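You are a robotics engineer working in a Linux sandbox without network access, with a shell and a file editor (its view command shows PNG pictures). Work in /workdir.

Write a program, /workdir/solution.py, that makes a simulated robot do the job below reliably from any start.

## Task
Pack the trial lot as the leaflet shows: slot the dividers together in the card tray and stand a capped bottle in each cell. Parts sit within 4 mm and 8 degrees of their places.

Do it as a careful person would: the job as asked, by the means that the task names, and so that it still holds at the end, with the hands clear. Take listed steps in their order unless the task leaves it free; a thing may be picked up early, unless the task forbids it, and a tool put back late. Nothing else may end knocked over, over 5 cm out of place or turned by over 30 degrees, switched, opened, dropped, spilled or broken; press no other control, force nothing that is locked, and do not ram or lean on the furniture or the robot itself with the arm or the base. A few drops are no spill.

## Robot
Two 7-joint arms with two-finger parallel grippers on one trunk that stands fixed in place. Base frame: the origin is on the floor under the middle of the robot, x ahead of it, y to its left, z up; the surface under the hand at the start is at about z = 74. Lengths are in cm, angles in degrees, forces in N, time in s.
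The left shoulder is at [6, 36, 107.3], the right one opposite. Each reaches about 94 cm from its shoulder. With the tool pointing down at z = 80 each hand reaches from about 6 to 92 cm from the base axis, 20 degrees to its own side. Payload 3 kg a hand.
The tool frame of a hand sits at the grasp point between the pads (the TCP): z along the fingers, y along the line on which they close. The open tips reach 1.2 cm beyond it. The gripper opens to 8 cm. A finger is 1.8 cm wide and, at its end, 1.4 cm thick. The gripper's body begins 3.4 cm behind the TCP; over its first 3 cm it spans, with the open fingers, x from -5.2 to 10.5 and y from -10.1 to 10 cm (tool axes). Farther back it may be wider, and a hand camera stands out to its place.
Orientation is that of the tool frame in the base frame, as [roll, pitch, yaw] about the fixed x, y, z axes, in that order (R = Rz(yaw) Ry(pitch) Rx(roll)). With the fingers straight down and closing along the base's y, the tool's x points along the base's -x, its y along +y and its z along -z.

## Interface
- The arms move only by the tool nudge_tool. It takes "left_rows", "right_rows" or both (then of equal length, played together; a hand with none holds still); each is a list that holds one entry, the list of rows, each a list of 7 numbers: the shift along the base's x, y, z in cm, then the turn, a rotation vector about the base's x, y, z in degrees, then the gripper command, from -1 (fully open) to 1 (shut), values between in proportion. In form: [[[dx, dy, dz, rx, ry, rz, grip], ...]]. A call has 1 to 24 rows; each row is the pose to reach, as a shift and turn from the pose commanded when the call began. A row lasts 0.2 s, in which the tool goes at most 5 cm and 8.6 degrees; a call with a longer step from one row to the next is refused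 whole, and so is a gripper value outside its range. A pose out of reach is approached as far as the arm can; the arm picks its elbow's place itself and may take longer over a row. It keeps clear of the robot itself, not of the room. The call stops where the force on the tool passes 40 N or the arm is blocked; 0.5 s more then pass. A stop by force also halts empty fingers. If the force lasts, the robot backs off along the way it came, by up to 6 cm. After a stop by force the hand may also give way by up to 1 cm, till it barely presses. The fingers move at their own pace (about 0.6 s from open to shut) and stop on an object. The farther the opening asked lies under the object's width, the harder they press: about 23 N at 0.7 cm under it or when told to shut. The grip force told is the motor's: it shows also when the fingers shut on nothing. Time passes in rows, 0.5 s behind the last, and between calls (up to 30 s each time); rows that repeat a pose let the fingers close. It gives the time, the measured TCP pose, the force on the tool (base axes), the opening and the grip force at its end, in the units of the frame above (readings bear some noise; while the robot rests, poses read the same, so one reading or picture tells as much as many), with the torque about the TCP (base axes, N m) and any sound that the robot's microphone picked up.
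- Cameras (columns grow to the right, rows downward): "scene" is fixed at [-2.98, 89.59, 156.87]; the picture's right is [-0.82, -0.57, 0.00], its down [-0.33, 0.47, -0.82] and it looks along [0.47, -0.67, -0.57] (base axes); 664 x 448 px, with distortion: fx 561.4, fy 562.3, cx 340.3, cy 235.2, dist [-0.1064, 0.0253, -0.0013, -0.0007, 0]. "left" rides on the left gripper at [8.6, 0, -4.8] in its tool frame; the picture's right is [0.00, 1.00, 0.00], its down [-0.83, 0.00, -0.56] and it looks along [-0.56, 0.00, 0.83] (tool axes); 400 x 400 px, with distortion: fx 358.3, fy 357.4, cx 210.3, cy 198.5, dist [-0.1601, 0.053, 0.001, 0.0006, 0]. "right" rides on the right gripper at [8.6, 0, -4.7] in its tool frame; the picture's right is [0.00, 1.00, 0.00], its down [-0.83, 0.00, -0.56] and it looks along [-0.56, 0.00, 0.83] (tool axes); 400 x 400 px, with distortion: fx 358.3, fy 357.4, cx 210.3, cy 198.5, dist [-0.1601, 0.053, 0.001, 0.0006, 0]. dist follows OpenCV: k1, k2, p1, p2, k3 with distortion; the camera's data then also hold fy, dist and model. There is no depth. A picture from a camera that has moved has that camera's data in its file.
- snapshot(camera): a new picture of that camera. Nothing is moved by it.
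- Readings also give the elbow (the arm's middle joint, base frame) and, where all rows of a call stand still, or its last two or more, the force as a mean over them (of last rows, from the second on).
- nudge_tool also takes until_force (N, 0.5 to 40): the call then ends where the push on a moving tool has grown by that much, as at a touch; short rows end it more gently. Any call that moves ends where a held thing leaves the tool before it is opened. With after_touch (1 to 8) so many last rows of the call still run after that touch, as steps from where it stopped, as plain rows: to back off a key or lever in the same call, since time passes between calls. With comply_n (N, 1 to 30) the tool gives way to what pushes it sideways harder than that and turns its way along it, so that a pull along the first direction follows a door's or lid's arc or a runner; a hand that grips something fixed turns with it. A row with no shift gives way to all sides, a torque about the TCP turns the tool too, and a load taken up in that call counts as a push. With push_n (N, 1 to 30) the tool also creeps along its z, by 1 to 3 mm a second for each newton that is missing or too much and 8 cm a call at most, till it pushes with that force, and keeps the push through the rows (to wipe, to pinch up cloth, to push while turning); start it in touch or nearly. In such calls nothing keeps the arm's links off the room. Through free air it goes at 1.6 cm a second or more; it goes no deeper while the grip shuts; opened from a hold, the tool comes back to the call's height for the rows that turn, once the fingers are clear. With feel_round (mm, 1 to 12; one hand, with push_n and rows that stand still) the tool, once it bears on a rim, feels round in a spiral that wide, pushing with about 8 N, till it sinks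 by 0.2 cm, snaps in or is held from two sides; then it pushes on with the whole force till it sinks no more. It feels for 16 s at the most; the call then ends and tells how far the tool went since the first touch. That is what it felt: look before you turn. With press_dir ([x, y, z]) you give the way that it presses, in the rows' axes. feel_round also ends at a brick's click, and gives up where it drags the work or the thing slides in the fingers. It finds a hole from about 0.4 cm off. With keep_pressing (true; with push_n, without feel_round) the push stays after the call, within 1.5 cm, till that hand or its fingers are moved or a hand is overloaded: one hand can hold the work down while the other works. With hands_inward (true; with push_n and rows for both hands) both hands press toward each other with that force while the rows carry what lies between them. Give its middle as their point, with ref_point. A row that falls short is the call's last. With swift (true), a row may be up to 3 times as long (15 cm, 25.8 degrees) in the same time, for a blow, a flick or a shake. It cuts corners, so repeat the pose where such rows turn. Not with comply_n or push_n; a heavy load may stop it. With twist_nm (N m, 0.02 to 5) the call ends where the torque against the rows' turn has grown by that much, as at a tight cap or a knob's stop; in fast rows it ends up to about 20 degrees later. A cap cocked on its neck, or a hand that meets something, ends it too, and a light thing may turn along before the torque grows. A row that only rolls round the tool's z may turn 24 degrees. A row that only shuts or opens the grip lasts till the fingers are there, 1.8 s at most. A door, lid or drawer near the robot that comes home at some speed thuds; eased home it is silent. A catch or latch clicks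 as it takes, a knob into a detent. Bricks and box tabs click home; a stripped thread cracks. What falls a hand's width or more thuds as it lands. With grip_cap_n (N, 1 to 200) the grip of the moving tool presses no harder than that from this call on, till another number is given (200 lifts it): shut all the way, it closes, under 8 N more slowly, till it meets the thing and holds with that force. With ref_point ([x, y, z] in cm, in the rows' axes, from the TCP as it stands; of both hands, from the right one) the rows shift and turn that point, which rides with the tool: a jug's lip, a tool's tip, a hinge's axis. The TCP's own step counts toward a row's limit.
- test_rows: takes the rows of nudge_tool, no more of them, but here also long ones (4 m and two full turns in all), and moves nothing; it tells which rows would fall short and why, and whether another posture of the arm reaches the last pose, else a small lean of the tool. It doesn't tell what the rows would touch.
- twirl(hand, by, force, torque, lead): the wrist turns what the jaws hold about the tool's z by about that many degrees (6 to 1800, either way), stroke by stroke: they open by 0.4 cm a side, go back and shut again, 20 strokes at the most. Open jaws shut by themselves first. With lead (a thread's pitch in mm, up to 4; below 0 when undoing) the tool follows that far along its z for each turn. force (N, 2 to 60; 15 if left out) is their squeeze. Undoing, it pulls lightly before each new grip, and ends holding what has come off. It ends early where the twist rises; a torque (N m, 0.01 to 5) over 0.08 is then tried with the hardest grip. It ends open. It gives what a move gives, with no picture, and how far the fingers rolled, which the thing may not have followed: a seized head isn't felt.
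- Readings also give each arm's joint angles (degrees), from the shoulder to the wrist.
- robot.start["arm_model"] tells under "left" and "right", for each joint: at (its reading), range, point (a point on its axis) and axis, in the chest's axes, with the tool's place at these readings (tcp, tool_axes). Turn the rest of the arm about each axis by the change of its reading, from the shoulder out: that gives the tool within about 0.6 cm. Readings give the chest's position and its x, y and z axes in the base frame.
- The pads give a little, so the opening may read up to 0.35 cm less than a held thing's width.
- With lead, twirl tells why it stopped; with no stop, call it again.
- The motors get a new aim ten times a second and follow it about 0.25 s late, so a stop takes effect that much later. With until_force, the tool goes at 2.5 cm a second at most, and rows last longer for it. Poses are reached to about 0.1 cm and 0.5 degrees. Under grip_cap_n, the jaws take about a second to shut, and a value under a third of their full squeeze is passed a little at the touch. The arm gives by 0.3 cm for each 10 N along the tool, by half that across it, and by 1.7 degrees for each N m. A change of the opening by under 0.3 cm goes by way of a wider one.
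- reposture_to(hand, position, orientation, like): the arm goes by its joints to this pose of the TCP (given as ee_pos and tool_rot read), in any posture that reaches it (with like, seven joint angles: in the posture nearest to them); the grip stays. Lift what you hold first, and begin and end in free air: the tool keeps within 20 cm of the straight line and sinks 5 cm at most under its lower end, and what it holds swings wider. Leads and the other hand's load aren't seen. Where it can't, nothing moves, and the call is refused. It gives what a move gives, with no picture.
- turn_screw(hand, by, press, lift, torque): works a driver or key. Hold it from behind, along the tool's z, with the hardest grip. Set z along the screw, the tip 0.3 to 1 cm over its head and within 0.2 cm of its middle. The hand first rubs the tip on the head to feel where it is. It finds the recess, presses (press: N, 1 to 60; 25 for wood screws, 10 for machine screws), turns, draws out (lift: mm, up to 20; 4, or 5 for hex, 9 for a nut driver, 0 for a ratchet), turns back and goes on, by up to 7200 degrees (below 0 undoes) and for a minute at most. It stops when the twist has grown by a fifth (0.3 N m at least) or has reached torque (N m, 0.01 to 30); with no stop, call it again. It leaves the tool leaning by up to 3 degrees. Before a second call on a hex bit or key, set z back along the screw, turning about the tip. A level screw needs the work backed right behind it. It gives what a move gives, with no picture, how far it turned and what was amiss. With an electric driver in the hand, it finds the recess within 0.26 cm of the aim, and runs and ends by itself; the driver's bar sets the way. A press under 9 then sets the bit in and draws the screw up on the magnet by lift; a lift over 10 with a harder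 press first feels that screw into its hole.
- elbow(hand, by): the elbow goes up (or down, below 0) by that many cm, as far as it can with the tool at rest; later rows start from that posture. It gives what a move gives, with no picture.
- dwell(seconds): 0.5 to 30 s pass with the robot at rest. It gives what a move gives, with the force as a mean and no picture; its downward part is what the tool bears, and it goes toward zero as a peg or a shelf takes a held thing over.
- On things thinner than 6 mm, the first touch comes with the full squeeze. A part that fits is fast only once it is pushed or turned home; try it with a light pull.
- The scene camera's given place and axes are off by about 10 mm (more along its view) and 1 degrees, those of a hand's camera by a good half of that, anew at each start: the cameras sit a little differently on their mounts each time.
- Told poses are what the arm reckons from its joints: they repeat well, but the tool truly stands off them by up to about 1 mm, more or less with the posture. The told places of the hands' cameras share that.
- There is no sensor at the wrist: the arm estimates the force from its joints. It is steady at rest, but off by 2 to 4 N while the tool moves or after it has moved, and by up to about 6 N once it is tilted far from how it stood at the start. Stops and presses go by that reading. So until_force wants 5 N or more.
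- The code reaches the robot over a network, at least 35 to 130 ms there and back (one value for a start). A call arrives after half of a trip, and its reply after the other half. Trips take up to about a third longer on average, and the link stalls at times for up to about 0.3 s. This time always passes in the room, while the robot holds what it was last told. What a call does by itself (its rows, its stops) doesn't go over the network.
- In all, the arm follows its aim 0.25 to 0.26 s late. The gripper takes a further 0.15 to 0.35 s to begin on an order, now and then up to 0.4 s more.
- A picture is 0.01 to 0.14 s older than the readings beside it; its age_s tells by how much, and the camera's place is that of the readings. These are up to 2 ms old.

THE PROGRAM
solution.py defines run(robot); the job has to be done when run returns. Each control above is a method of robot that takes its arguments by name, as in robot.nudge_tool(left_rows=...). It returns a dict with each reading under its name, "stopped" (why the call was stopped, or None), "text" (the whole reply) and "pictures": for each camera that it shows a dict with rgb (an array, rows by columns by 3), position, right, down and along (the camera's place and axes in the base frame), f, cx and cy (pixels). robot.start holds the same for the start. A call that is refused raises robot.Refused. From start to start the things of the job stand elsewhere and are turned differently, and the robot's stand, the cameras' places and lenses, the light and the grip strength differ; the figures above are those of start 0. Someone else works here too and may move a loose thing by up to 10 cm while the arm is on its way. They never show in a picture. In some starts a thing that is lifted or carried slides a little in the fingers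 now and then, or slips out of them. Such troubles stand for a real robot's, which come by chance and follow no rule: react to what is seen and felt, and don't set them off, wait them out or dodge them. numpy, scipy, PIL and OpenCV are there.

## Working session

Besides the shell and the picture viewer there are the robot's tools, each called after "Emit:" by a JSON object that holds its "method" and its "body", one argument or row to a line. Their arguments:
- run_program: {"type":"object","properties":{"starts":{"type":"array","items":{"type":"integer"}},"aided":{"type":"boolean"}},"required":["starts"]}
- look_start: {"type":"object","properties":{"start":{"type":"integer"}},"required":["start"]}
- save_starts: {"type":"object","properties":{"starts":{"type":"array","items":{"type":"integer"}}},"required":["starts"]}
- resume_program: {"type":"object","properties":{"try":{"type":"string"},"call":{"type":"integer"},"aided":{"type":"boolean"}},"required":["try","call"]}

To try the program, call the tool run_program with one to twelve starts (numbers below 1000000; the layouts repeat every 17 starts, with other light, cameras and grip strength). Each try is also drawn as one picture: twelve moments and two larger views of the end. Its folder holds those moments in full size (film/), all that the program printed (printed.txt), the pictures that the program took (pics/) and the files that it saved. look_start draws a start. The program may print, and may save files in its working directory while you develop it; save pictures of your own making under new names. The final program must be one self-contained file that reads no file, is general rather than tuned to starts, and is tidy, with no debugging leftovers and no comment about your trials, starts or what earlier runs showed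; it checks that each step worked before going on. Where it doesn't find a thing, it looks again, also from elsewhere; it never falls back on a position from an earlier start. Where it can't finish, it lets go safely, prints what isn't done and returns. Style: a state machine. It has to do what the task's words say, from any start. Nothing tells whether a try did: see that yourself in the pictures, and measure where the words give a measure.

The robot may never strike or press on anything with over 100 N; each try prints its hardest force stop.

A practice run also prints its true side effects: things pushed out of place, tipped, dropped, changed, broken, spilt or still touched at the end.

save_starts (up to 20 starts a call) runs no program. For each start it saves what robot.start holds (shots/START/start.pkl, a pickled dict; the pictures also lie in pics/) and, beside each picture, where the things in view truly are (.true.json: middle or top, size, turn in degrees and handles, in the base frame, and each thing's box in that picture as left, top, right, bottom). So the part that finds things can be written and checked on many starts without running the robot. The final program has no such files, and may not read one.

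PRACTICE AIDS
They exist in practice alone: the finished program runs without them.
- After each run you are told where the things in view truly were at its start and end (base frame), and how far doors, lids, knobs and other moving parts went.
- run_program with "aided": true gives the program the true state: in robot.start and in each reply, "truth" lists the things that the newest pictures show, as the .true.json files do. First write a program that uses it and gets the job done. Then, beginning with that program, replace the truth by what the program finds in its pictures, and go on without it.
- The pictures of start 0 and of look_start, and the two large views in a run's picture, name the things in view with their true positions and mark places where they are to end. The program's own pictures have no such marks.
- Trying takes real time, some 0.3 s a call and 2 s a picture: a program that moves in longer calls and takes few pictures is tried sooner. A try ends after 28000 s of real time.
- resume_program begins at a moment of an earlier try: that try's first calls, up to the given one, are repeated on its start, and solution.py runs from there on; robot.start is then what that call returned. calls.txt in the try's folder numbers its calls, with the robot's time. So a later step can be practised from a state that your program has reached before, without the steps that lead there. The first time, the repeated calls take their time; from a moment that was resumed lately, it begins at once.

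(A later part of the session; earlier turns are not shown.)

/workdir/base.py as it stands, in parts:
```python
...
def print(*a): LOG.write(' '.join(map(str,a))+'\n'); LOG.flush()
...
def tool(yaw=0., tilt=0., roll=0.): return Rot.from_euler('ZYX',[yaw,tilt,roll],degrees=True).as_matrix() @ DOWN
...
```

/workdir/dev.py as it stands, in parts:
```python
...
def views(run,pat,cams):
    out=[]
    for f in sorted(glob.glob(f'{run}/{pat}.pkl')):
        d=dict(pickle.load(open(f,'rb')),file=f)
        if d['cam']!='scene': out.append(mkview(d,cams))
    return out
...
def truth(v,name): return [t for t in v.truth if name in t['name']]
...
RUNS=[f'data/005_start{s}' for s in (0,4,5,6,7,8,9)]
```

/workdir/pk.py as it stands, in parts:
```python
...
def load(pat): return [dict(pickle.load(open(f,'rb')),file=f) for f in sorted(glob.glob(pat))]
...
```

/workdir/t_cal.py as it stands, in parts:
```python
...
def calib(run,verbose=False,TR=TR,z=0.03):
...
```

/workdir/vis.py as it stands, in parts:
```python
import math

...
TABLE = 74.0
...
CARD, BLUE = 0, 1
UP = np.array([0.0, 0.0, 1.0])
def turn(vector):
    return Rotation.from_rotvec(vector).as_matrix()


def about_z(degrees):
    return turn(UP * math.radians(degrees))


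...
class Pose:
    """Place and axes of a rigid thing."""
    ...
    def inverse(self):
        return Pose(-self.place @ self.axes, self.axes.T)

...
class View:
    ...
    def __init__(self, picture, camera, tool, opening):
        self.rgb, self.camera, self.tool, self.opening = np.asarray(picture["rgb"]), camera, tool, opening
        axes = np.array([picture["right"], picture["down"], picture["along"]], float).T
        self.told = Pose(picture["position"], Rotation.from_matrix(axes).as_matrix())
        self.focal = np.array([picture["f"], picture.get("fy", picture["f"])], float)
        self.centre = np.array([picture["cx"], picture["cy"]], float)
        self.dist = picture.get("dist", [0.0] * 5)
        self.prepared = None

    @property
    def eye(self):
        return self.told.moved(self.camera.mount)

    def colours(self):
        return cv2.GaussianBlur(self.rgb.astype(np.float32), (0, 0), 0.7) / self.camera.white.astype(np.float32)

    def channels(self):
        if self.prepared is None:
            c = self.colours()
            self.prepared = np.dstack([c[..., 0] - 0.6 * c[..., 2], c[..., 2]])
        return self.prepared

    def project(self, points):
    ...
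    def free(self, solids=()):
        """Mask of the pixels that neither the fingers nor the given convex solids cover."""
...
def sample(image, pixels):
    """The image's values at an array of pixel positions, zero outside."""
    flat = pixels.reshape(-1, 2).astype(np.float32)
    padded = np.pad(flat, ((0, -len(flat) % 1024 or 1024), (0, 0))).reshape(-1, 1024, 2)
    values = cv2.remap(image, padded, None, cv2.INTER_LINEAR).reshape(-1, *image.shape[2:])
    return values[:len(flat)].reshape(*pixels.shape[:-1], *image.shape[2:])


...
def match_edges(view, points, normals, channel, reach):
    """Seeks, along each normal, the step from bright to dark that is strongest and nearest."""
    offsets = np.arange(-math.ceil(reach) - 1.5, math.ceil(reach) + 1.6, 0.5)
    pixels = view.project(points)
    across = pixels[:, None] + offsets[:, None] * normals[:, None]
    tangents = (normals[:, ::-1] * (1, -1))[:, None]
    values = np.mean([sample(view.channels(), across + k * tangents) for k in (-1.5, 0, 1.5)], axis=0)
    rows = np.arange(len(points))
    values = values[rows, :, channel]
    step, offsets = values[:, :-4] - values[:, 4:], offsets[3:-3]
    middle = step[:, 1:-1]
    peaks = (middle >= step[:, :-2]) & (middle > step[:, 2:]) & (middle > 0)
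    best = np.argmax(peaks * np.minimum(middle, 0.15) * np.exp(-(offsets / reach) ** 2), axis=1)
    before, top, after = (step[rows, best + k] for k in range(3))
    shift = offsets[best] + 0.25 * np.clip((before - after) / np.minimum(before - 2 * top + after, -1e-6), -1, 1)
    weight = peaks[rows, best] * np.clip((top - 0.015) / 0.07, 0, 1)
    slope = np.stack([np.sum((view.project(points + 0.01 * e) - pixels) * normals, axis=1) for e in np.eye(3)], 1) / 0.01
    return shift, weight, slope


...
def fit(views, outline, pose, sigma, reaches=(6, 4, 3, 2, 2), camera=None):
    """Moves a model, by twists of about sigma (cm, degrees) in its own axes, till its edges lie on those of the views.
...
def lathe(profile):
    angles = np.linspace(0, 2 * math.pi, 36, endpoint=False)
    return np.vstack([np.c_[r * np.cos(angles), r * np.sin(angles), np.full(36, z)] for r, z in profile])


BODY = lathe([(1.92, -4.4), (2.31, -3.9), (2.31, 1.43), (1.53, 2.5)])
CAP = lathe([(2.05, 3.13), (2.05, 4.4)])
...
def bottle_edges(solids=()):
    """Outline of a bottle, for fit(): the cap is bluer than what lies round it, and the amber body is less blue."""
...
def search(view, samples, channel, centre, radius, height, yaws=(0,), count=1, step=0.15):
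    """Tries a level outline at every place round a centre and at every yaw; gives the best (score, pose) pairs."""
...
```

View /workdir/tmp/a.png

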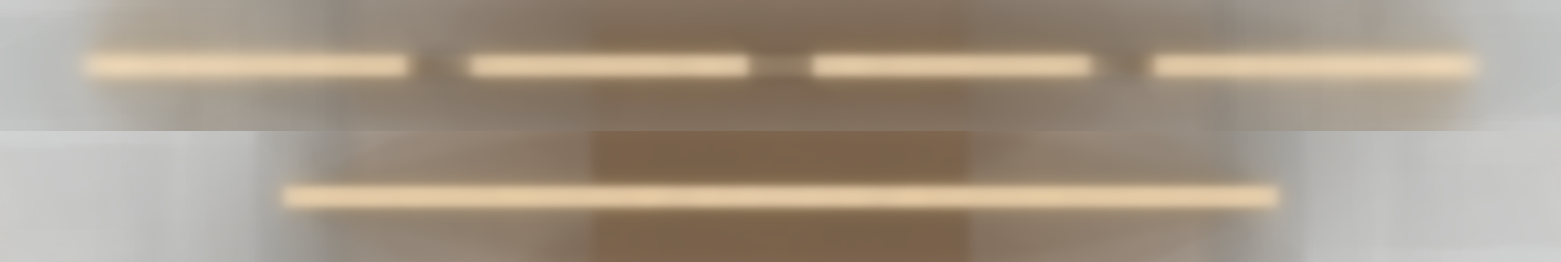

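```bash
cd /workdir && grep -h -A1 -E "DROPPED|heard|left the tool" data/00[56]_*/log.txt data/00[56]_*/printed.txt | cut -c1-420 | head -40; echo; grep -H -E "^(d|b)[0-9]" data/006_start21/log.txt data/006_start25/log.txt | cut -c14-260 | head -40
```

```text
  STOP 197.9 stopped in row 6 (right hand): the held thing left the tool; the commanded pose is now the measured one
  DROPPED 200.3 b0 ['grip ([0.0, -0.0, -3.8], 0) o3.98', 'lift ([-0.0, 0.0, -15.2], 0) o0.0', 'hover ([-10.7, -23.5, -15.4], 0) o0.0'] [([68.7, -28.7, 78.4], -97.0, 0), ([49.2, -25.3, 78.4], -100.0, 0), ([50.8, -42.1, 78.4], -82.0, 0), ([58.8, -54.7, 78.4], 163.0, 0), ([61.6, -37.2, 78.4], 2.0, 0), ([69.5, -51.9, 78.4], 97.0, 0), ([73.8, -14.4, 78.6], 42.0, 0), ([50.7, -55.2, 78.4], -84.0, 0)]
b0 right tilt 0 222.1 grip ([-0.0, 0.1, -3.9], 0) o3.98|lift ([-0.0, 0.0, -3.8], 0) o3.98|hover ([-0.0, 0.1, -3.8], 0) o3.98|low ([-0.0, 0.0, -3.9], 0) o3.98|down ([-0.0, 0.0, 2.9], 0) o3.98 z -0.12 err [ 0. -0.] 79.0 0
--
  STOP 399.9 stopped in row 16 (right hand): the held thing left the tool; the commanded pose is now the measured one
  TEXT 399.9 ['heard: thud']
  DROPPED 399.9 b8 ['grip ([0.1, -0.0, -4.0], 0) o3.98', 'lift ([0.0, -0.0, -4.0], 0) o3.98', 'hover ([0.9, -3.7, -15.4], 0) o0.0'] [([61.6, -3.3, 79.0], -39.0, 0), ([60.2, 1.8, 79.0], -70.0, 0), ([56.5, -4.5, 79.0], -23.0, 0), ([58.8, -54.7, 78.4], 163.0, 0), ([53.9, 5.7, 79.0], 60.0, 0), ([64.8, -19.4, 76.5], 153.0, 89), ([59.1, 7.0, 79.0], 71.0, 0), ([62.9, -8.3, 79.0], 50.0, 0), ([55.1, 0.5, 79.0], -21.0, 0), ([5
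--
  STOP 395.9 stopped in row 7 (right hand): the held thing left the tool; the commanded pose is now the measured one
  TEXT 395.9 ['heard: thud']
  DROPPED 395.9 b8 ['grip ([0.1, 0.0, -4.0], 0) o3.97', 'lift ([0.1, 0.0, -4.0], 0) o3.97', 'hover ([-5.4, 1.8, -17.6], 90) o0.0'] [([64.2, 2.7, 79.0], 167.0, 0), ([64.5, 7.9, 79.0], 85.0, 0), ([63.6, -2.6, 79.0], -124.0, 0), ([59.3, 8.3, 79.0], 92.0, 0), ([58.9, 3.1, 79.0], 31.0, 0), ([64.8, 13.1, 79.0], -54.0, 0), ([44.7, -34.8, 76.4], -158.0, 90), ([86.4, -30.3, 78.4], 41.0, 0), ([59.8, 13.6, 79.0], 47.0, 0), ([67
--
  STOP 235.9 stopped in row 6 (right hand): the held thing left the tool; the commanded pose is now the measured one
  DROPPED b5 lift after 2.4 src [ 61.9 -28.1] tcp [ 61.89 -28.04  93.5 ] dst [61.9 11.9] ['grip ([0.0, 0.0, -3.8], 0) o4.0', 'lift ([0.9, 8.8, -17.1], 90) o0.0'] {'([62.8, -19.2, 76.4], -7.0, 90)'}
b5 right tilt 0 261.8 grip ([-0.1, 0.0, -3.8], 0) o3.97|lift ([-0.1, -0.0, -3.8], 0) o3.97|hover ([-0.0, 0.1, -3.9], 0) o3.97|low ([-0.1, 0.0, -3.9], 0) o3.97|down ([-0.0, 0.1, -3.8], 0) o3.97 z 0.05 err [-0.   0.1] 79.0 0
--
  STOP 355.1 stopped in row 14 (right hand): the held thing left the tool; the commanded pose is now the measured one
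  TEXT 355.1 ['heard: thud']
  SHORT 357.8 right [ 54.  -12.   96.4] [12.57142857  0.        ] 0.32817678162843605
  DROPPED b9 carry after 5.0 src [ 49.9 -47.9] tcp [ 54.03 -12.05  93.43] dst [57.1 14. ] ['grip ([0.0, -0.0, -3.7], 0) o4.0', 'lift ([0.0, 0.1, -3.7], 0) o4.0', 'hover ([7.0, -8.9, -17.0], 90) o0.0'] {'([55.9, -30.3, 76.4], 25.0, 90)', '([62.8, -19.2, 76.4], -7.0, 90)'}
  SHORT 359.0 right [ 54. -12. 102.] [12.57142857  0.        ] 0.3106444913401798

t21/log.txt:d0 left tilt 0 36.0 grip ([0.0, -0.0, -1.9], 0) o0.26|lift ([0.1, 0.0, -1.9], 0) o0.26|hover ([0.1, 0.0, -2.0], 0) o0.26|low ([0.1, -0.0, -1.9], 0) o0.26|down ([0.0, 0.0, -1.9], 0) o0.26 z 0.0 err [ 0.  -0.1] 77.5 0
t21/log.txt:d1 left tilt 0 55.1 grip ([0.0, 0.0, -1.9], 0) o0.26|lift ([0.0, 0.1, -1.9], 0) o0.26|hover ([0.0, 0.1, -1.9], 0) o0.26|low ([0.0, 0.1, -1.9], 0) o0.26|down ([0.0, 0.0, -1.9], 0) o0.26 z 0.0 err [-0. -0.] 77.5 0
t21/log.txt:d2 left tilt 0 74.4 grip ([-0.0, -0.0, -3.3], 1) o0.18|lift ([-0.0, -0.0, -3.3], 0) o0.18|hover ([-0.1, -0.0, -3.3], 0) o0.18|low ([-0.0, -0.0, -3.3], 0) o0.18|down ([-0.1, -0.1, -3.3], 0) o0.18 z 1.41 err [-0.1 -0.1] 77.5 0
t21/log.txt:d3 left tilt 0 95.2 grip ([-0.0, 0.0, -1.9], 0) o0.26|lift ([0.0, 0.0, -1.8], 0) o0.26|hover ([0.1, -0.1, -1.8], 0) o0.26|low ([-0.0, -0.0, -1.8], 0) o0.26|down ([0.0, -0.0, -1.8], 0) o0.26 z -0.07 err [0. 0.] 77.5 0
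t21/log.txt:d4 left tilt 0 115.4 grip ([0.0, -0.0, -1.9], 0) o0.26|lift ([0.0, -0.0, -1.9], 0) o0.26|hover ([-0.1, -0.1, -1.9], 0) o0.26|low ([0.0, -0.0, -1.9], 0) o0.26|down ([0.0, -0.1, -1.9], 0) o0.26 z 0.01 err [-0. -0.] 77.5 0
t21/log.txt:b0 right tilt 0 141.6 grip ([-0.0, -0.0, -3.6], 0) o4.0|lift ([-0.1, -0.0, -3.5], 0) o4.0|hover ([-0.0, 0.0, -3.5], 0) o4.0|low ([0.1, 0.0, -3.5], 0) o4.0|down ([0.1, 0.0, -3.5], 0) o4.0 z -0.09 err [0. 0.] 79.0 0
t21/log.txt:b1 right tilt 0 164.8 grip ([0.0, -0.0, -3.8], 0) o3.96|lift ([-0.1, 0.0, -3.8], 0) o3.96|hover ([-0.1, 0.0, -3.8], 0) o3.96|low ([-0.1, 0.0, -3.8], 0) o3.96|down ([0.0, 0.0, -3.8], 0) o3.96 z 0.0 err [0.  0.1] 79.0 0
t21/log.txt:b2 right tilt 0 185.2 grip ([-0.1, -0.0, -3.8], 0) o3.96|lift ([-0.0, -0.0, -3.8], 0) o3.96|hover ([-0.0, -0.0, -3.8], 0) o3.96|low ([-0.0, 0.0, -3.8], 0) o3.96|down ([-0.1, -0.0, -3.8], 0) o3.96 z 0.01 err [-0. -0.] 79.0 0
t21/log.txt:b3 right tilt 0 204.9 grip ([-0.0, -0.0, -3.8], 0) o4.0|lift ([-0.1, -0.0, -3.8], 0) o4.0|hover ([-0.1, 0.0, -3.8], 0) o4.0|low ([-0.0, -0.0, -3.7], 0) o4.0|down ([-0.0, -0.0, -3.8], 0) o4.0 z -0.04 err [-0.1  0. ] 79.0 0
t21/log.txt:b4 right tilt 0 225.5 grip ([-0.0, -0.0, -3.8], 0) o4.0|lift ([-0.1, -0.0, -3.8], 0) o4.0|hover ([-0.1, 0.1, -3.8], 0) o3.96|low ([-0.0, 0.0, -3.8], 0) o3.96|down ([-0.1, 0.0, -3.8], 0) o3.96 z -0.02 err [-0. -0.] 79.0 0
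t21/log.txt:b5 right tilt 0 247.9 grip ([-0.0, -0.0, -3.8], 0) o4.0|lift ([-0.0, -0.1, -3.8], 0) o4.0|hover ([0.0, -0.0, -3.9], 1) o4.0|low ([0.1, 0.0, -3.9], 1) o4.0|down ([-0.0, -0.1, -3.9], 1) o4.0 z 0.11 err [0.1 0. ] 79.0 0
t21/log.txt:b6 right tilt 0 269.3 grip ([0.0, -0.1, -3.8], 0) o4.0|lift ([0.1, -0.1, -3.8], 0) o4.0|hover ([0.1, 0.0, -3.8], 0) o4.0|low ([0.1, 0.0, -3.8], 0) o4.0|down ([0.1, -0.0, -3.7], 0) o4.0 z -0.06 err [ 0.1 -0.1] 79.0 0
t21/log.txt:b7 right tilt 0 291.2 grip ([0.0, -0.0, -3.8], 0) o4.0|lift ([0.0, -0.0, -3.7], 0) o4.0|hover ([-0.0, 0.0, -3.7], 0) o4.0|low ([0.0, 0.0, -3.7], 0) o4.0|down ([0.0, -0.0, -3.7], 0) o4.0 z -0.08 err [ 0.  -0.1] 79.0 0
t21/log.txt:b8 right tilt 0 313.4 grip ([0.1, -0.1, -3.8], 0) o3.96|lift ([0.0, -0.1, -3.8], 0) o3.96|hover ([0.1, 0.0, -3.8], 1) o3.96|low ([0.1, -0.0, -3.8], 1) o3.96|down ([0.1, -0.0, -3.8], 1) o3.96 z 0.03 err [0.1 0.1] 79.0 0
t21/log.txt:b9 right tilt 0 337.8 grip ([0.0, -0.0, -3.8], 0) o4.0|lift ([0.1, 0.0, -3.8], 0) o4.0|hover ([0.1, -0.0, -3.8], 0) o4.0|low ([0.1, -0.1, -3.8], 1) o4.0|down ([0.0, 0.0, -3.8], 0) o4.0 z 0.01 err [-0.1  0.1] 79.0 0
t21/log.txt:b10 right tilt 0 361.8 grip ([0.1, -0.1, -3.8], 0) o3.96|lift ([0.0, -0.0, -3.8], 0) o3.96|hover ([0.0, -0.0, -3.8], 0) o3.96|low ([-0.0, -0.1, -3.8], 0) o3.96|down ([-0.0, -0.0, -3.8], 0) o3.96 z 0.04 err [-0.  -0.1] 79.0 0
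t25/log.txt:d0 left tilt 0 38.2 grip ([-0.0, -0.0, -1.9], 0) o0.28|lift ([0.0, 0.0, -1.8], 0) o0.28|hover ([-0.0, -0.0, -1.9], 0) o0.28|low ([-0.0, -0.0, -1.9], 0) o0.28|down ([-0.0, -0.0, -1.9], 0) o0.28 z -0.03 err [0.1 0. ] 77.5 0
t25/log.txt:d1 left tilt 0 57.3 grip ([0.0, 0.0, -1.9], 0) o0.28|lift ([0.0, 0.1, -1.9], 0) o0.28|hover ([0.0, 0.0, -1.9], 0) o0.28|low ([0.0, 0.0, -1.9], 0) o0.28|down ([0.0, 0.1, -1.9], 0) o0.28 z -0.02 err [ 0.1 -0. ] 77.5 0
t25/log.txt:d2 left tilt 0 77.5 grip ([-0.0, 0.0, -1.9], 0) o0.25|lift ([-0.0, 0.0, -1.9], 0) o0.25|hover ([-0.0, 0.0, -1.9], 0) o0.25|low ([0.0, -0.0, -1.9], 0) o0.25|down ([0.0, 0.0, -2.0], 0) o0.25 z 0.05 err [0.1 0. ] 77.5 0
t25/log.txt:d3 left tilt 0 96.8 grip ([0.0, 0.0, -1.9], 0) o0.25|lift ([-0.0, -0.0, -1.9], 0) o0.25|hover ([-0.0, 0.0, -1.9], 0) o0.25|low ([-0.0, -0.0, -1.8], 0) o0.25|down ([-0.1, -0.0, -1.9], 0) o0.25 z 0.01 err [-0.1  0. ] 77.5 0
t25/log.txt:d4 left tilt 0 115.7 grip ([0.0, -0.0, -1.8], 0) o0.25|lift ([0.0, -0.0, -1.8], 0) o0.25|hover ([0.1, -0.0, -1.9], 0) o0.25|low ([0.0, -0.0, -1.8], 0) o0.25|down ([0.0, -0.0, -1.8], 0) o0.25 z -0.06 err [ 0. -0.] 77.5 0
t25/log.txt:b0 left tilt 0 136.6 grip ([0.0, -0.0, -3.8], 0) o4.0|lift ([0.0, 0.0, -3.8], 0) o4.0|hover ([0.0, 0.0, -3.8], 0) o4.0|low ([0.1, -0.0, -3.8], 0) o4.0|down ([0.0, -0.0, -3.8], 0) o4.0 z 0.05 err [0.1 0.1] 79.0 0
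t25/log.txt:b1 right tilt 0 162.0 grip ([0.1, 0.1, -3.6], 0) o3.97|lift ([0.0, 0.0, -3.5], 0) o3.97|hover ([0.1, 0.0, -3.6], 1) o3.97|low ([0.0, 0.1, -3.5], 0) o3.97|down ([0.0, 0.0, -3.5], 0) o3.97 z -0.07 err [0. 0.] 79.0 0
t25/log.txt:b2 right tilt 0 182.4 grip ([-0.1, 0.1, -3.8], 0) o4.0|lift ([-0.0, 0.1, -3.8], 0) o4.0|hover ([-0.1, 0.1, -3.8], 0) o4.0|low ([-0.0, 0.0, -3.8], 0) o4.0|down ([-0.1, 0.1, -3.8], 0) o4.0 z -0.02 err [-0.   0.1] 79.0 0
t25/log.txt:b3 right tilt 0 203.2 grip ([0.0, -0.0, -3.8], 0) o4.0|lift ([0.0, -0.0, -3.9], 0) o4.0|hover ([0.1, 0.0, -3.8], 0) o4.0|low ([0.1, 0.0, -3.9], 0) o4.0|down ([0.1, 0.0, -3.8], 0) o4.0 z 0.02 err [0.  0.1] 79.0 0
t25/log.txt:b4 right tilt 0 224.0 grip ([0.1, 0.1, -3.8], 0) o3.94|lift ([0.1, 0.0, -3.8], 0) o3.94|hover ([0.1, 0.0, -3.8], 0) o3.94|low ([0.1, 0.1, -3.9], 0) o3.94|down ([0.0, 0.0, -3.8], 0) o3.94 z 0.02 err [ 0. -0.] 79.0 0
t25/log.txt:b5 right tilt 0 261.8 grip ([-0.1, 0.0, -3.8], 0) o3.97|lift ([-0.1, -0.0, -3.8], 0) o3.97|hover ([-0.0, 0.1, -3.9], 0) o3.97|low ([-0.1, 0.0, -3.9], 0) o3.97|down ([-0.0, 0.1, -3.8], 0) o3.97 z 0.05 err [-0.   0.1] 79.0 0
t25/log.txt:b6 right tilt 0 286.3 grip ([-0.0, 0.1, -3.8], 0) o4.0|lift ([-0.0, 0.1, -3.8], 0) o4.0|hover ([0.0, 0.1, -3.8], 0) o4.0|low ([-0.0, 0.0, -3.9], 0) o4.0|down ([-0.1, 0.1, -3.8], 0) o4.0 z 0.03 err [-0.1  0. ] 79.0 0
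t25/log.txt:b7 right tilt 0 308.7 grip ([0.1, 0.0, -3.8], 0) o3.97|lift ([0.1, 0.1, -3.8], 0) o3.97|hover ([0.1, 0.0, -3.8], 0) o3.97|low ([0.1, 0.0, -3.8], 0) o3.97|down ([0.1, 0.0, -3.8], 0) o3.97 z 0.01 err [-0.   0.1] 79.0 0
t25/log.txt:b8 right tilt 0 338.4 grip ([0.0, 0.1, -3.8], 0) o4.0|lift ([0.0, 0.0, -3.8], 0) o4.0|hover ([0.0, 0.0, -3.8], 0) o4.0|low ([-0.0, 0.0, -3.8], 0) o4.0|down ([-0.1, 0.1, -3.8], 0) o4.0 z 0.02 err [-0. -0.] 79.0 0
```

```bash
cd /workdir && cat > t_held.py <<'EOF'
from t_cal import *
for run in RUNS:
    cams,res=calib(run)
    for tag in('far','near','grip','lift','hover','low'):
        E=[]
        for v in views(run,f'*_b*_{tag}*',cams):
            t=min(truth(v,'bottle'),key=lambda t:np.linalg.norm(np.array(t['centre'])+[0,0,4]-v.tool.place))
            if t['tilt']>0 or np.linalg.norm(np.array(t['centre'][:2])-v.tool.place[:2])>.5: continue
            p=Pose(t['centre'],about_z(v.tool.yaw))
            if tag in('far','near'): f=fit([v],bottle_edges(),p,[.5,.5,0,0,0,0],(8,5,3,2,2))
            else: f=fit([v],bottle_edges(),p,[.3,.1,.6,0,2,0],(12,8,5,3,2,2))
            d=p.inverse()*f.pose; bot=d([0,0,-4.4])
            E.append([*d.place,np.degrees(d.axes[0,2]),bot[0],f.share])
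        E=np.array(E); print(run[-7:],tag.ljust(5),len(E),E.mean(0).round(2),E.std(0).round(2),E[:,-1].min().round(2))
EOF
python3 t_held.py
```

```text
_start0 far   11 [0.05 0.08 0.   0.   0.05 0.97] [0.05 0.03 0.   0.   0.05 0.05] 0.87
_start0 near  10 [0.03 0.09 0.   0.   0.03 0.8 ] [0.04 0.03 0.   0.   0.04 0.14] 0.56
_start0 grip  10 [0.1  0.09 0.12 0.27 0.08 0.86] [0.04 0.03 0.06 0.28 0.04 0.14] 0.58
_start0 lift  10 [0.09 0.1  0.1  0.2  0.07 0.88] [0.05 0.03 0.09 0.26 0.03 0.06] 0.76
_start0 hover 6 [ 0.1   0.08  0.02 -0.03  0.1   0.66] [0.09 0.04 0.14 0.65 0.05 0.13] 0.52
_start0 low   7 [0.04 0.08 0.02 0.31 0.02 0.51] [0.13 0.03 0.09 1.03 0.21 0.08] 0.41
_start4 far   11 [ 0.11 -0.06  0.    0.    0.11  0.98] [0.03 0.03 0.   0.   0.03 0.03] 0.9
_start4 near  11 [ 0.12 -0.07  0.    0.    0.12  0.77] [0.04 0.04 0.   0.   0.04 0.06] 0.65
_start4 grip  9 [ 0.17 -0.07  0.08  0.52  0.13  0.86] [0.1  0.04 0.1  0.67 0.05 0.12] 0.55
_start4 lift  9 [ 0.15 -0.07  0.05  0.27  0.13  0.82] [0.09 0.04 0.07 0.56 0.05 0.11] 0.66
_start4 hover 9 [ 0.2  -0.09  0.08  0.51  0.16  0.83] [0.03 0.03 0.03 0.19 0.03 0.05] 0.76
_start4 low   10 [ 0.1  -0.06  0.    0.34  0.07  0.57] [0.14 0.04 0.04 1.24 0.23 0.05] 0.48
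_start5 far   8 [0.05 0.05 0.   0.   0.05 0.99] [0.05 0.04 0.   0.   0.05 0.01] 0.98
_start5 near  8 [0.03 0.04 0.   0.   0.03 0.8 ] [0.04 0.03 0.   0.   0.04 0.07] 0.69
_start5 grip  8 [0.17 0.05 0.16 0.46 0.13 0.95] [0.05 0.03 0.02 0.12 0.05 0.05] 0.85
_start5 lift  8 [0.13 0.04 0.13 0.24 0.11 0.91] [0.05 0.02 0.06 0.18 0.04 0.12] 0.64
_start5 hover 4 [0.13 0.05 0.18 0.41 0.1  0.86] [0.02 0.02 0.02 0.16 0.01 0.01] 0.85
_start5 low   4 [ 0.14  0.06  0.09 -0.39  0.17  0.59] [0.02 0.01 0.06 0.55 0.06 0.03] 0.55
_start6 far   10 [ 0.04 -0.01  0.    0.    0.04  0.98] [0.03 0.04 0.   0.   0.03 0.01] 0.96
_start6 near  10 [ 0.01 -0.01  0.    0.    0.01  0.87] [0.04 0.04 0.   0.   0.04 0.05] 0.77
_start6 grip  8 [ 0.17 -0.01  0.22  0.42  0.14  0.92] [0.04 0.02 0.02 0.16 0.04 0.12] 0.63
_start6 lift  8 [ 0.14 -0.02  0.19  0.36  0.11  0.92] [0.05 0.03 0.02 0.15 0.04 0.08] 0.77
_start6 hover 7 [0.13 0.01 0.2  0.39 0.1  0.81] [0.05 0.04 0.03 0.18 0.06 0.14] 0.49
_start6 low   7 [0.05 0.02 0.13 0.48 0.02 0.56] [0.11 0.03 0.11 0.17 0.12 0.07] 0.44
_start7 far   10 [0.07 0.07 0.   0.   0.07 0.96] [0.04 0.04 0.   0.   0.04 0.03] 0.89
_start7 near  10 [0.04 0.05 0.   0.   0.04 0.75] [0.04 0.04 0.   0.   0.04 0.09] 0.64
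_start7 grip  10 [0.12 0.06 0.13 0.3  0.1  0.88] [0.07 0.03 0.1  0.45 0.05 0.13] 0.58
_start7 lift  10 [0.1  0.08 0.08 0.19 0.08 0.87] [0.08 0.02 0.11 0.52 0.05 0.12] 0.62
_start7 hover 8 [0.16 0.08 0.1  0.29 0.14 0.79] [0.03 0.03 0.03 0.25 0.03 0.05] 0.72
_start7 low   9 [ 0.15  0.06  0.05 -0.86  0.22  0.53] [0.08 0.03 0.09 1.37 0.16 0.07] 0.38
_start8 far   10 [0.03 0.05 0.   0.   0.03 0.94] [0.05 0.02 0.   0.   0.05 0.08] 0.73
_start8 near  10 [0.02 0.04 0.   0.   0.02 0.74] [0.05 0.02 0.   0.   0.05 0.1 ] 0.61
_start8 grip  10 [0.14 0.06 0.18 0.51 0.1  0.95] [0.07 0.03 0.06 0.28 0.05 0.05] 0.8
_start8 lift  10 [0.14 0.07 0.16 0.38 0.11 0.94] [0.05 0.03 0.07 0.27 0.03 0.09] 0.73
_start8 hover 9 [0.16 0.06 0.14 0.51 0.12 0.8 ] [0.03 0.03 0.04 0.21 0.03 0.03] 0.75
_start8 low   10 [ 0.08  0.07  0.16  1.18 -0.01  0.53] [0.06 0.04 0.06 1.29 0.16 0.06] 0.41
_start9 far   10 [ 0.04 -0.15  0.    0.    0.04  0.96] [0.09 0.07 0.   0.   0.09 0.04] 0.86
_start9 near  10 [ 0.   -0.18  0.    0.    0.    0.71] [0.04 0.07 0.   0.   0.04 0.09] 0.62
_start9 grip  10 [ 0.13 -0.19  0.11  0.1   0.12  0.89] [0.06 0.05 0.09 0.36 0.04 0.07] 0.8
_start9 lift  9 [ 0.15 -0.18  0.16  0.31  0.13  0.86] [0.05 0.05 0.08 0.28 0.04 0.05] 0.78
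_start9 hover 8 [ 0.14 -0.18  0.15  0.53  0.1   0.68] [0.06 0.05 0.06 0.4  0.04 0.03] 0.62
_start9 low   8 [ 0.09 -0.18  0.16  0.8   0.03  0.47] [0.06 0.06 0.1  0.56 0.04 0.05] 0.41
```

```bash
cd /workdir && python3 - <<'EOF'
import pickle,numpy as np
for s in range(17):
    d=pickle.load(open(f'shots/{s}/start.pkl','rb'))
    print(s,d['chest position'],d['left_ee_pos'],d['left_tool_rot'],d['right_ee_pos'],d['right_tool_rot'],d['left_opening'])
print(d.keys()); 
for j in d['arm_model']['left']['joints'] if 'joints' in d['arm_model']['left'] else [d['arm_model']['left']]: print(j)
EOF
grep -n "def spare" -A6 aided1.py; grep -n "test_rows" -B3 -A6 runs/00[47]*/solution.py 2>/dev/null | head -60; ls runs
```

```text
0 [-0.02, 0.01, 107.31] [52.36, 12.45, 101.07] [-180.0, 0.0, -180.0] [44.44, -34.32, 107.84] [180.0, 0.0, 180.0] 8.0
1 [0.02, 0.0, 107.3] [62.54, 21.56, 109.93] [-180.0, 0.0, -180.0] [56.14, -27.14, 100.29] [-180.0, 0.0, -180.0] 8.0
2 [-0.0, 0.0, 107.29] [51.15, 17.41, 108.59] [-180.0, 0.0, -180.0] [54.15, -29.15, 107.81] [-180.0, 0.0, -180.0] 8.0
3 [-0.01, -0.0, 107.29] [58.82, 22.27, 101.57] [180.0, 0.0, -180.0] [61.14, -27.54, 101.84] [-180.0, 0.0, -180.0] 8.0
4 [-0.01, -0.02, 107.3] [58.94, 15.88, 107.56] [180.0, -0.1, -180.0] [59.35, -32.6, 103.7] [180.0, 0.0, 180.0] 8.01
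5 [0.01, 0.01, 107.31] [51.06, 25.26, 105.74] [179.9, -0.1, 179.9] [60.01, -19.84, 103.03] [180.0, 0.0, -180.0] 7.99
6 [0.0, -0.02, 107.3] [53.94, 22.06, 99.84] [-180.0, 0.0, 180.0] [51.62, -21.54, 101.78] [-180.0, 0.0, 180.0] 7.99
7 [0.0, 0.01, 107.27] [58.53, 21.33, 106.25] [180.0, 0.0, 180.0] [55.51, -32.64, 105.1] [180.0, 0.0, 179.8] 7.99
8 [-0.01, -0.02, 107.3] [61.48, 24.27, 104.15] [180.0, 0.0, -180.0] [65.53, -23.42, 103.63] [-180.0, 0.0, -180.0] 8.0
9 [-0.01, -0.0, 107.28] [49.64, 19.51, 109.45] [180.0, 0.1, -180.0] [54.65, -25.76, 110.04] [-180.0, 0.0, -180.0] 8.0
10 [-0.0, -0.02, 107.3] [52.57, 17.03, 107.46] [-180.0, 0.0, -180.0] [59.44, -24.57, 109.24] [-180.0, 0.0, 179.9] 7.99
11 [-0.0, -0.01, 107.31] [49.47, 20.34, 102.0] [-180.0, -0.1, 179.9] [65.55, -17.32, 100.54] [180.0, 0.0, -180.0] 7.99
12 [-0.01, 0.0, 107.31] [59.85, 15.02, 109.99] [180.0, 0.0, -180.0] [61.11, -33.13, 109.51] [180.0, 0.0, 180.0] 8.0
13 [-0.0, -0.01, 107.3] [51.89, 19.55, 108.93] [180.0, 0.0, -180.0] [61.07, -32.2, 99.78] [-180.0, 0.0, -180.0] 8.01
14 [-0.01, -0.01, 107.29] [60.89, 13.87, 105.19] [180.0, 0.0, -180.0] [53.72, -36.0, 103.33] [-180.0, 0.0, 180.0] 8.01
15 [0.0, -0.0, 107.3] [60.93, 10.17, 109.06] [180.0, 0.0, -180.0] [56.96, -37.45, 100.8] [-180.0, 0.0, 180.0] 8.0
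16 [0.02, -0.01, 107.31] [54.5, 21.56, 101.29] [180.0, 0.0, 180.0] [47.52, -23.83, 106.83] [180.0, -0.1, 179.9] 8.0
dict_keys(['stopped', 'text', 'clock', 'left_ee_pos', 'left_tool_rot', 'left_wrist_force', 'left_ft_torque', 'left_opening', 'left_grip_force', 'left_joint angles', 'left_elbow', 'right_ee_pos', 'right_tool_rot', 'right_wrist_force', 'right_ft_torque', 'right_opening', 'right_grip_force', 'right_joint angles', 'right_elbow', 'chest position', 'chest axes', 'pictures', 'arm_model'])
{'at': [11.49, -3.09, 5.07, 131.33, 0.36, 51.75, 16.32], 'range': [[-164.0, 164.0], [-99.0, 99.0], [-164.0, 164.0], [6.0, 174.0], [-164.0, 164.0], [-33.0, 179.0], [-209.0, 119.0]], 'point': [[6.0, 36.0, 0.0], [6.0, 36.0, 0.0], [4.33, 36.34, 31.55], [12.23, 33.99, 32.0], [46.05, 24.02, 14.7], [46.05, 24.02, 14.7], [54.49, 21.55, 3.99]], 'axis': [[0.0, 0.0, -1.0], [0.1992, 0.98, 0.0], [0.0527, -0.0107, -0.9986], [0.2849, 0.9586, 0.0048], [-0.7535, 0.2209, 0.6192], [0.2812, 0.9597, -0.0002], [0.0003, 0.0001, 1.0]], 'slides': [False, False, False, False, False, False, False], 'tcp': [54.49, 21.55, -6.01], 'tool_axes': [[-1.0, 0.0002, 0.0003], [0.0002, 1.0, -0.0001], [-0.0003, -0.0001, -1.0]]}
13:def spare(h,p,yaw,tilt):
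14-    z=tool(yaw,tilt)[:,2]; f=np.array(p)-21*z-SH[h]; a=f@z; r=np.linalg.norm(f-a*z)
15-    return 71.9-math.hypot(a,r-8.8)
16-def az(h,p): return math.degrees(math.atan2(p[1]-SH[h][1],p[0]-SH[h][0]))
17-def yaw_ok(h,p,yaw): return -195<SG[h]*(yaw-az(h,p))<105
18-class Bot:
19-    def __init__(s, robot):
002_start0
003_start0
```

```bash
cd /workdir && cat >> vis.py <<'EOF'


CAP_RIM = np.array([[2.05 * out, np.cross(UP, out), out] for out in lathe([(1.0, 0.0)])])
CAP_CORE = lathe([(1.3, 3.6), (0.6, 4.2)])[::4]
BODY_CORE = lathe([(1.6, -3.6), (1.6, -2.0), (1.6, -0.4), (1.6, 1.0)])[::4]


def amber(colours):
    red, green, blue = np.moveaxis(colours, -1, 0)
    return (blue < 0.27) & (green < 0.68 * red + 0.025) & (red > 0.04)


def bottle_colours(views, pose, solids=()):
    """The shares of a bottle's cap that look white and of its body that look amber; None for a part out of sight."""
    white, brown = [], []
    for view in views:
        cap_in_front = pose.inverse()(view.eye.place)[2] > 2.0
        pixels = view.project(pose(CAP_CORE))
        seen = sample(view.free([*solids] + ([] if cap_in_front else [pose(BODY)])), pixels) > 0
        colours = sample(view.colours(), pixels[seen])
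        white += list((colours[:, 2] > 0.6) & (colours[:, 0] < 1.15 * colours[:, 2]))
        pixels = view.project(pose(BODY_CORE))
        seen = sample(view.free([*solids, pose(CAP * (1.1, 1.1, 1.0))]), pixels) > 0
        brown += list(amber(sample(view.colours(), pixels[seen])))
    return [np.mean(part) if len(part) >= 8 else None for part in (white, brown)]


def fit_bottle(views, pose, sigma, solids=()):
    """The fit of a bottle near that pose, or None where the views show no bottle there."""
    views = [view for view in views if sample(view.free(), view.project(pose(CAP_CORE))).mean() > 0.3]
    result = fit(views, bottle_edges(solids), pose, sigma, (9, 6, 4, 3, 2, 2))
    white, brown = bottle_colours(views, result.pose, solids)
    return result if result.share > 0.5 and result.count > 25 and (white or 0) > 0.7 and (brown or 0) > 0.55 else None


def standing_bottles(views, known):
    """Upright bottles on the table that the views show besides the known ones."""
    found = []
    for view in views:
        rays = view.rays(view.centre + [(0, 0), (-190, 90), (190, 90)])
        spots = view.eye.place + rays * np.minimum((TABLE + 8.8 - view.eye.place[2]) / np.minimum(rays[:, 2:], -0.1), 60)
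        radius = min(36.0, np.linalg.norm(spots[1] - spots[0]))
        for score, top in search(view, CAP_RIM, BLUE, spots[0], radius, TABLE + 8.8, count=16, step=0.2):
            pose = Pose(top.place - 4.4 * UP)
            if score < 0.45 or any(np.linalg.norm((other.place - pose.place)[:2]) < 3.5 for other in known + found):
                continue
            if (bottle_colours(views, pose)[1] or 0) > 0.4:
                result = fit_bottle(views, pose, (0.5, 0.5, 0.1, 0.5, 0.5, 0))
                if result:
                    found.append(result.pose)
    return found
EOF
python3 - <<'EOF'
s=open('/workdir/vis.py').read()
s=s.replace('''    def colours(self):
        return cv2.GaussianBlur(self.rgb.astype(np.float32), (0, 0), 0.7) / self.camera.white.astype(np.float32)

    def channels(self):
        if self.prepared is None:
            c = self.colours()
            self.prepared = np.dstack([c[..., 0] - 0.6 * c[..., 2], c[..., 2]])
        return self.prepared
''','''    @functools.cached_property
    def colours(self):
        return cv2.GaussianBlur(self.rgb.astype(np.float32), (0, 0), 0.7) / self.camera.white.astype(np.float32)

    @functools.cached_property
    def channels(self):
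        return np.dstack([self.colours[..., 0] - 0.6 * self.colours[..., 2], self.colours[..., 2]])
''').replace("        self.prepared = None\n","").replace('.colours()','.colours').replace('.channels()','.channels').replace('import math','import functools\nimport math')
s=s.replace('''    return Rotation.from_rotvec(vector).as_matrix()''','''    return cv2.Rodrigues(np.asarray(vector, float))[0]''')
s=s.replace("((0, -len(flat) % 1024 or 1024), (0, 0))).reshape(-1, 1024, 2)","((0, 64 - len(flat) % 64), (0, 0))).reshape(-1, 64, 2)")
open('/workdir/vis.py','w').write(s)
EOF
sed -i 's/\.colours()/.colours/g;s/\.channels()/.channels/g' t_*.py
cat > t_find.py <<'EOF'
from t_cal import *
for run in RUNS:
    cams,res=calib(run); sv=views(run,'*survey*',cams)
    T={tuple(t['centre'][:2]) for v in views(run,'0[01]*',cams) for t in truth(v,'bottle')}; T=np.array(sorted(T))
    t0=time.time(); B=standing_bottles(sv,[]); 
    print(run[-7:],len(T),len(B),[round(float(np.linalg.norm(T-b.place[:2],axis=1).min()),2) for b in B],round(time.time()-t0,1))
    n=0;miss=0;fp=0;t0=time.time()
    for v in views(run,'*_b*_far*',cams):
        T=np.array([t['centre'] for t in truth(v,'bottle')]); B=standing_bottles([v],[])
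        for t in T:
            if t[2]<78.8 and sample(v.free(),v.project(Pose(t)(CAP))).all():
                n+=1
                if not any(np.linalg.norm(b.place-t)<.6 for b in B): miss+=1; print('   miss',v.file,v.project(t).round(),bottle_colours([v],Pose(t)),round(fit([v],bottle_edges(),Pose(t),(.5,.5,.1,.5,.5,0)).share,2))
        for b in B:
            if np.linalg.norm(T-b.place,axis=1).min()>.6: fp+=1; print('   fp',v.file,b.place.round(1),np.linalg.norm(T-b.place,axis=1).min().round(1))
    print('  single',n,miss,fp,round(time.time()-t0,1))
EOF
python3 t_find.py
```

```text
_start0 11 12 [0.1, 0.14, 0.13, 0.14, 0.13, 0.07, 8.32, 0.12, 0.05, 0.06, 0.08, 0.11] 0.9
   miss data/005_start0/055_b0_far_right.pkl [213. 123.] [np.float64(1.0), np.float64(0.5)] 0.87
   miss data/005_start0/063_b0_far_right.pkl [214. 121.] [np.float64(1.0), np.float64(0.5384615384615384)] 0.87
   fp data/005_start0/077_b2_far_right.pkl [ 75.1 -40.6  78.4] 8.3
   miss data/005_start0/082_b2_far_right.pkl [164. 345.] [np.float64(1.0), np.float64(0.6857142857142857)] 0.85
   fp data/005_start0/089_b3_far_right.pkl [ 75.2 -40.6  78.3] 8.3
   miss data/005_start0/096_b4_far_right.pkl [226. 334.] [np.float64(1.0), np.float64(0.9705882352941176)] 0.98
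   fp data/005_start0/096_b4_far_right.pkl [ 75.2 -40.6  78.3] 9.6
  single 19 4 3 0.5
_start4 11 11 [0.07, 9.22, 0.02, 0.08, 0.13, 0.05, 0.1, 0.03, 0.07, 0.1, 0.12] 0.7
   fp data/005_start4/069_b2_far_right.pkl [ 53.1 -27.7  78.4] 9.5
  single 12 0 1 0.3
_start5 11 12 [0.03, 0.05, 0.04, 0.07, 0.03, 10.97, 0.06, 0.11, 0.03, 0.06, 0.08, 0.08] 0.7
   fp data/005_start5/061_b1_far_right.pkl [ 67.6 -16.7  78.3] 11.6
   miss data/005_start5/093_b5_far_right.pkl [189. 335.] [np.float64(1.0), np.float64(1.0)] 1.0
   fp data/005_start5/093_b5_far_right.pkl [ 78.  -37.4  78.4] 11.0
  single 10 1 2 0.3
_start6 10 12 [0.08, 0.16, 0.14, 0.14, 0.15, 12.2, 0.1, 13.29, 0.11, 0.07, 0.07, 0.05] 0.8
   fp data/005_start6/075_b3_far_right.pkl [ 75.2 -10.1  78.4] 13.4
   fp data/005_start6/096_b6_far_right.pkl [ 68.2 -27.4  78.4] 12.3
   fp data/005_start6/096_b6_far_right.pkl [ 75.1 -10.1  78.5] 24.0
   fp data/005_start6/117_b9_far_right.pkl [ 68.1 -27.3  78.4] 14.8
  single 14 0 4 0.4
_start7 10 8 [0.1, 0.13, 0.18, 8.07, 0.09, 0.13, 0.13, 0.02] 0.7
   fp data/005_start7/096_b6_far_right.pkl [ 68.3 -28.3  78.4] 12.9
   miss data/005_start7/103_b7_far_right.pkl [177. 340.] [np.float64(1.0), np.float64(0.9714285714285714)] 0.9
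   fp data/005_start7/110_b8_far_right.pkl [ 68.3 -28.2  78.4] 12.9
  single 11 1 2 0.3
_start8 10 9 [0.03, 0.07, 0.09, 0.1, 7.43, 13.74, 0.06, 0.08, 0.03] 0.7
   fp data/005_start8/082_b4_far_right.pkl [ 69.3 -28.3  78.4] 7.4
   fp data/005_start8/089_b5_far_right.pkl [ 69.3 -28.3  78.4] 7.4
   fp data/005_start8/089_b5_far_right.pkl [ 80.  -26.6  78.4] 15.8
   fp data/005_start8/096_b6_far_right.pkl [ 80.  -26.7  78.4] 15.8
   fp data/005_start8/096_b6_far_right.pkl [ 69.3 -28.3  78.4] 11.2
  single 13 0 5 0.4
_start9 12 10 [0.13, 0.13, 0.2, 0.06, 0.12, 0.22, 0.18, 0.19, 0.1, 0.08] 0.7
   fp data/005_start9/068_b2_far_right.pkl [ 59.6 -13.5  78.3] 9.2
   fp data/005_start9/079_b3_far_right.pkl [ 59.6 -13.5  78.4] 9.2
   fp data/005_start9/093_b5_far_right.pkl [ 59.6 -13.7  78.4] 14.0
   miss data/005_start9/114_b8_far_right.pkl [179. 348.] [np.float64(1.0), np.float64(0.9714285714285714)] 0.93
   fp data/005_start9/114_b8_far_right.pkl [ 42.3 -30.8  78.4] 25.2
   fp data/005_start9/118_b8_far_right.pkl [ 59.7 -13.5  78.4] 17.4
  single 16 1 5 0.5
```

```bash
cd /workdir && cat > t_amb.py <<'EOF'
from t_cal import *
np.set_printoptions(linewidth=200)
for run in RUNS:
    cams,res=calib(run); C=[];M=[]
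    for v in views(run,'*survey*',cams)+views(run,'*_b*_far*',cams)+views(run,'*calib*',cams):
        for t in truth(v,'bottle'):
            if t['centre'][2]>78.8 or t['tilt']>6: continue
            p=Pose(t['centre']); uv=v.project(p(BODY_CORE)); s=sample(v.free([p(CAP*(1.2,1.2,1))]),uv)>0
            c=sample(v.colours,uv[s]); (M if t['centre'][2]>78.45 else C).append(c[c[:,2]<.5])
    for n,X in(('table',C),('mat',M)):
        if X:
            X=np.vstack(X)
            if len(X): print(run[-7:],n,len(X),'amber',amber(X).mean().round(2),'R',np.percentile(X[:,0],[2,20,50,98]).round(2),'B',np.percentile(X[:,2],[50,90,98]).round(2),'G-.68R',np.percentile(X[:,1]-.68*X[:,0],[50,80,95]).round(3))
    for h in cams:
        v=res[h][1][0]; c=v.colours.reshape(-1,3); m=c[(c[:,1]>1.15*c[:,0])&(c[:,1]<.55)]; print('    matcol',np.percentile(m,[2,50],axis=0).round(2).tolist(), 'amber share of all',amber(v.colours).mean().round(3))
EOF
python3 t_amb.py
```

```text
_start0 table 1084 amber 0.96 R [0.21 0.27 0.3  0.47] B [0.08 0.17 0.26] G-.68R [-0.035 -0.014  0.022]
_start0 mat 193 amber 0.9 R [0.08 0.12 0.16 0.42] B [0.05 0.16 0.25] G-.68R [-0.019  0.009  0.043]
    matcol [[0.19, 0.23, 0.23], [0.22, 0.28, 0.27]] amber share of all 0.051
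    matcol [[0.27, 0.33, 0.32], [0.33, 0.4, 0.39]] amber share of all 0.035
_start4 table 761 amber 0.97 R [0.21 0.26 0.31 0.43] B [0.06 0.16 0.24] G-.68R [-0.05  -0.023  0.013]
_start4 mat 148 amber 0.91 R [0.12 0.15 0.2  0.4 ] B [0.05 0.15 0.21] G-.68R [-0.022  0.008  0.033]
    matcol [[0.23, 0.27, 0.26], [0.35, 0.42, 0.42]] amber share of all 0.038
    matcol [[0.21, 0.24, 0.23], [0.31, 0.36, 0.36]] amber share of all 0.067
_start5 table 920 amber 0.96 R [0.21 0.25 0.29 0.42] B [0.07 0.17 0.26] G-.68R [-0.035 -0.01   0.022]
_start5 mat 251 amber 0.98 R [0.18 0.22 0.29 0.47] B [0.07 0.14 0.24] G-.68R [-0.049 -0.027  0.004]
    matcol [[0.23, 0.28, 0.27], [0.3, 0.36, 0.36]] amber share of all 0.072
    matcol [[0.24, 0.28, 0.27], [0.34, 0.39, 0.39]] amber share of all 0.084
_start6 table 882 amber 0.97 R [0.22 0.27 0.32 0.45] B [0.09 0.18 0.23] G-.68R [-0.031 -0.007  0.015]
    matcol [[0.23, 0.28, 0.28], [0.35, 0.42, 0.42]] amber share of all 0.031
    matcol [[0.27, 0.32, 0.31], [0.32, 0.38, 0.37]] amber share of all 0.049
_start7 table 760 amber 0.94 R [0.22 0.26 0.31 0.5 ] B [0.07 0.17 0.29] G-.68R [-0.036 -0.012  0.032]
_start7 mat 157 amber 0.94 R [0.12 0.17 0.26 0.46] B [0.06 0.13 0.21] G-.68R [-0.038  0.002  0.026]
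    matcol [[0.25, 0.3, 0.3], [0.34, 0.41, 0.41]] amber share of all 0.075
    matcol [[0.22, 0.26, 0.26], [0.27, 0.32, 0.32]] amber share of all 0.091
_start8 table 750 amber 0.93 R [0.2  0.24 0.29 0.44] B [0.08 0.19 0.25] G-.68R [-0.032 -0.004  0.031]
_start8 mat 153 amber 0.86 R [0.11 0.16 0.24 0.42] B [0.07 0.16 0.25] G-.68R [-0.023  0.015  0.038]
    matcol [[0.24, 0.29, 0.29], [0.34, 0.41, 0.41]] amber share of all 0.028
    matcol [[0.27, 0.32, 0.31], [0.37, 0.44, 0.44]] amber share of all 0.065
_start9 table 1259 amber 0.98 R [0.21 0.25 0.3  0.46] B [0.07 0.15 0.22] G-.68R [-0.044 -0.019  0.012]
_start9 mat 161 amber 0.96 R [0.16 0.22 0.29 0.45] B [0.07 0.16 0.23] G-.68R [-0.042 -0.017  0.021]
    matcol [[0.27, 0.34, 0.33], [0.33, 0.41, 0.41]] amber share of all 0.048
    matcol [[0.28, 0.33, 0.33], [0.34, 0.41, 0.41]] amber share of all 0.07
```

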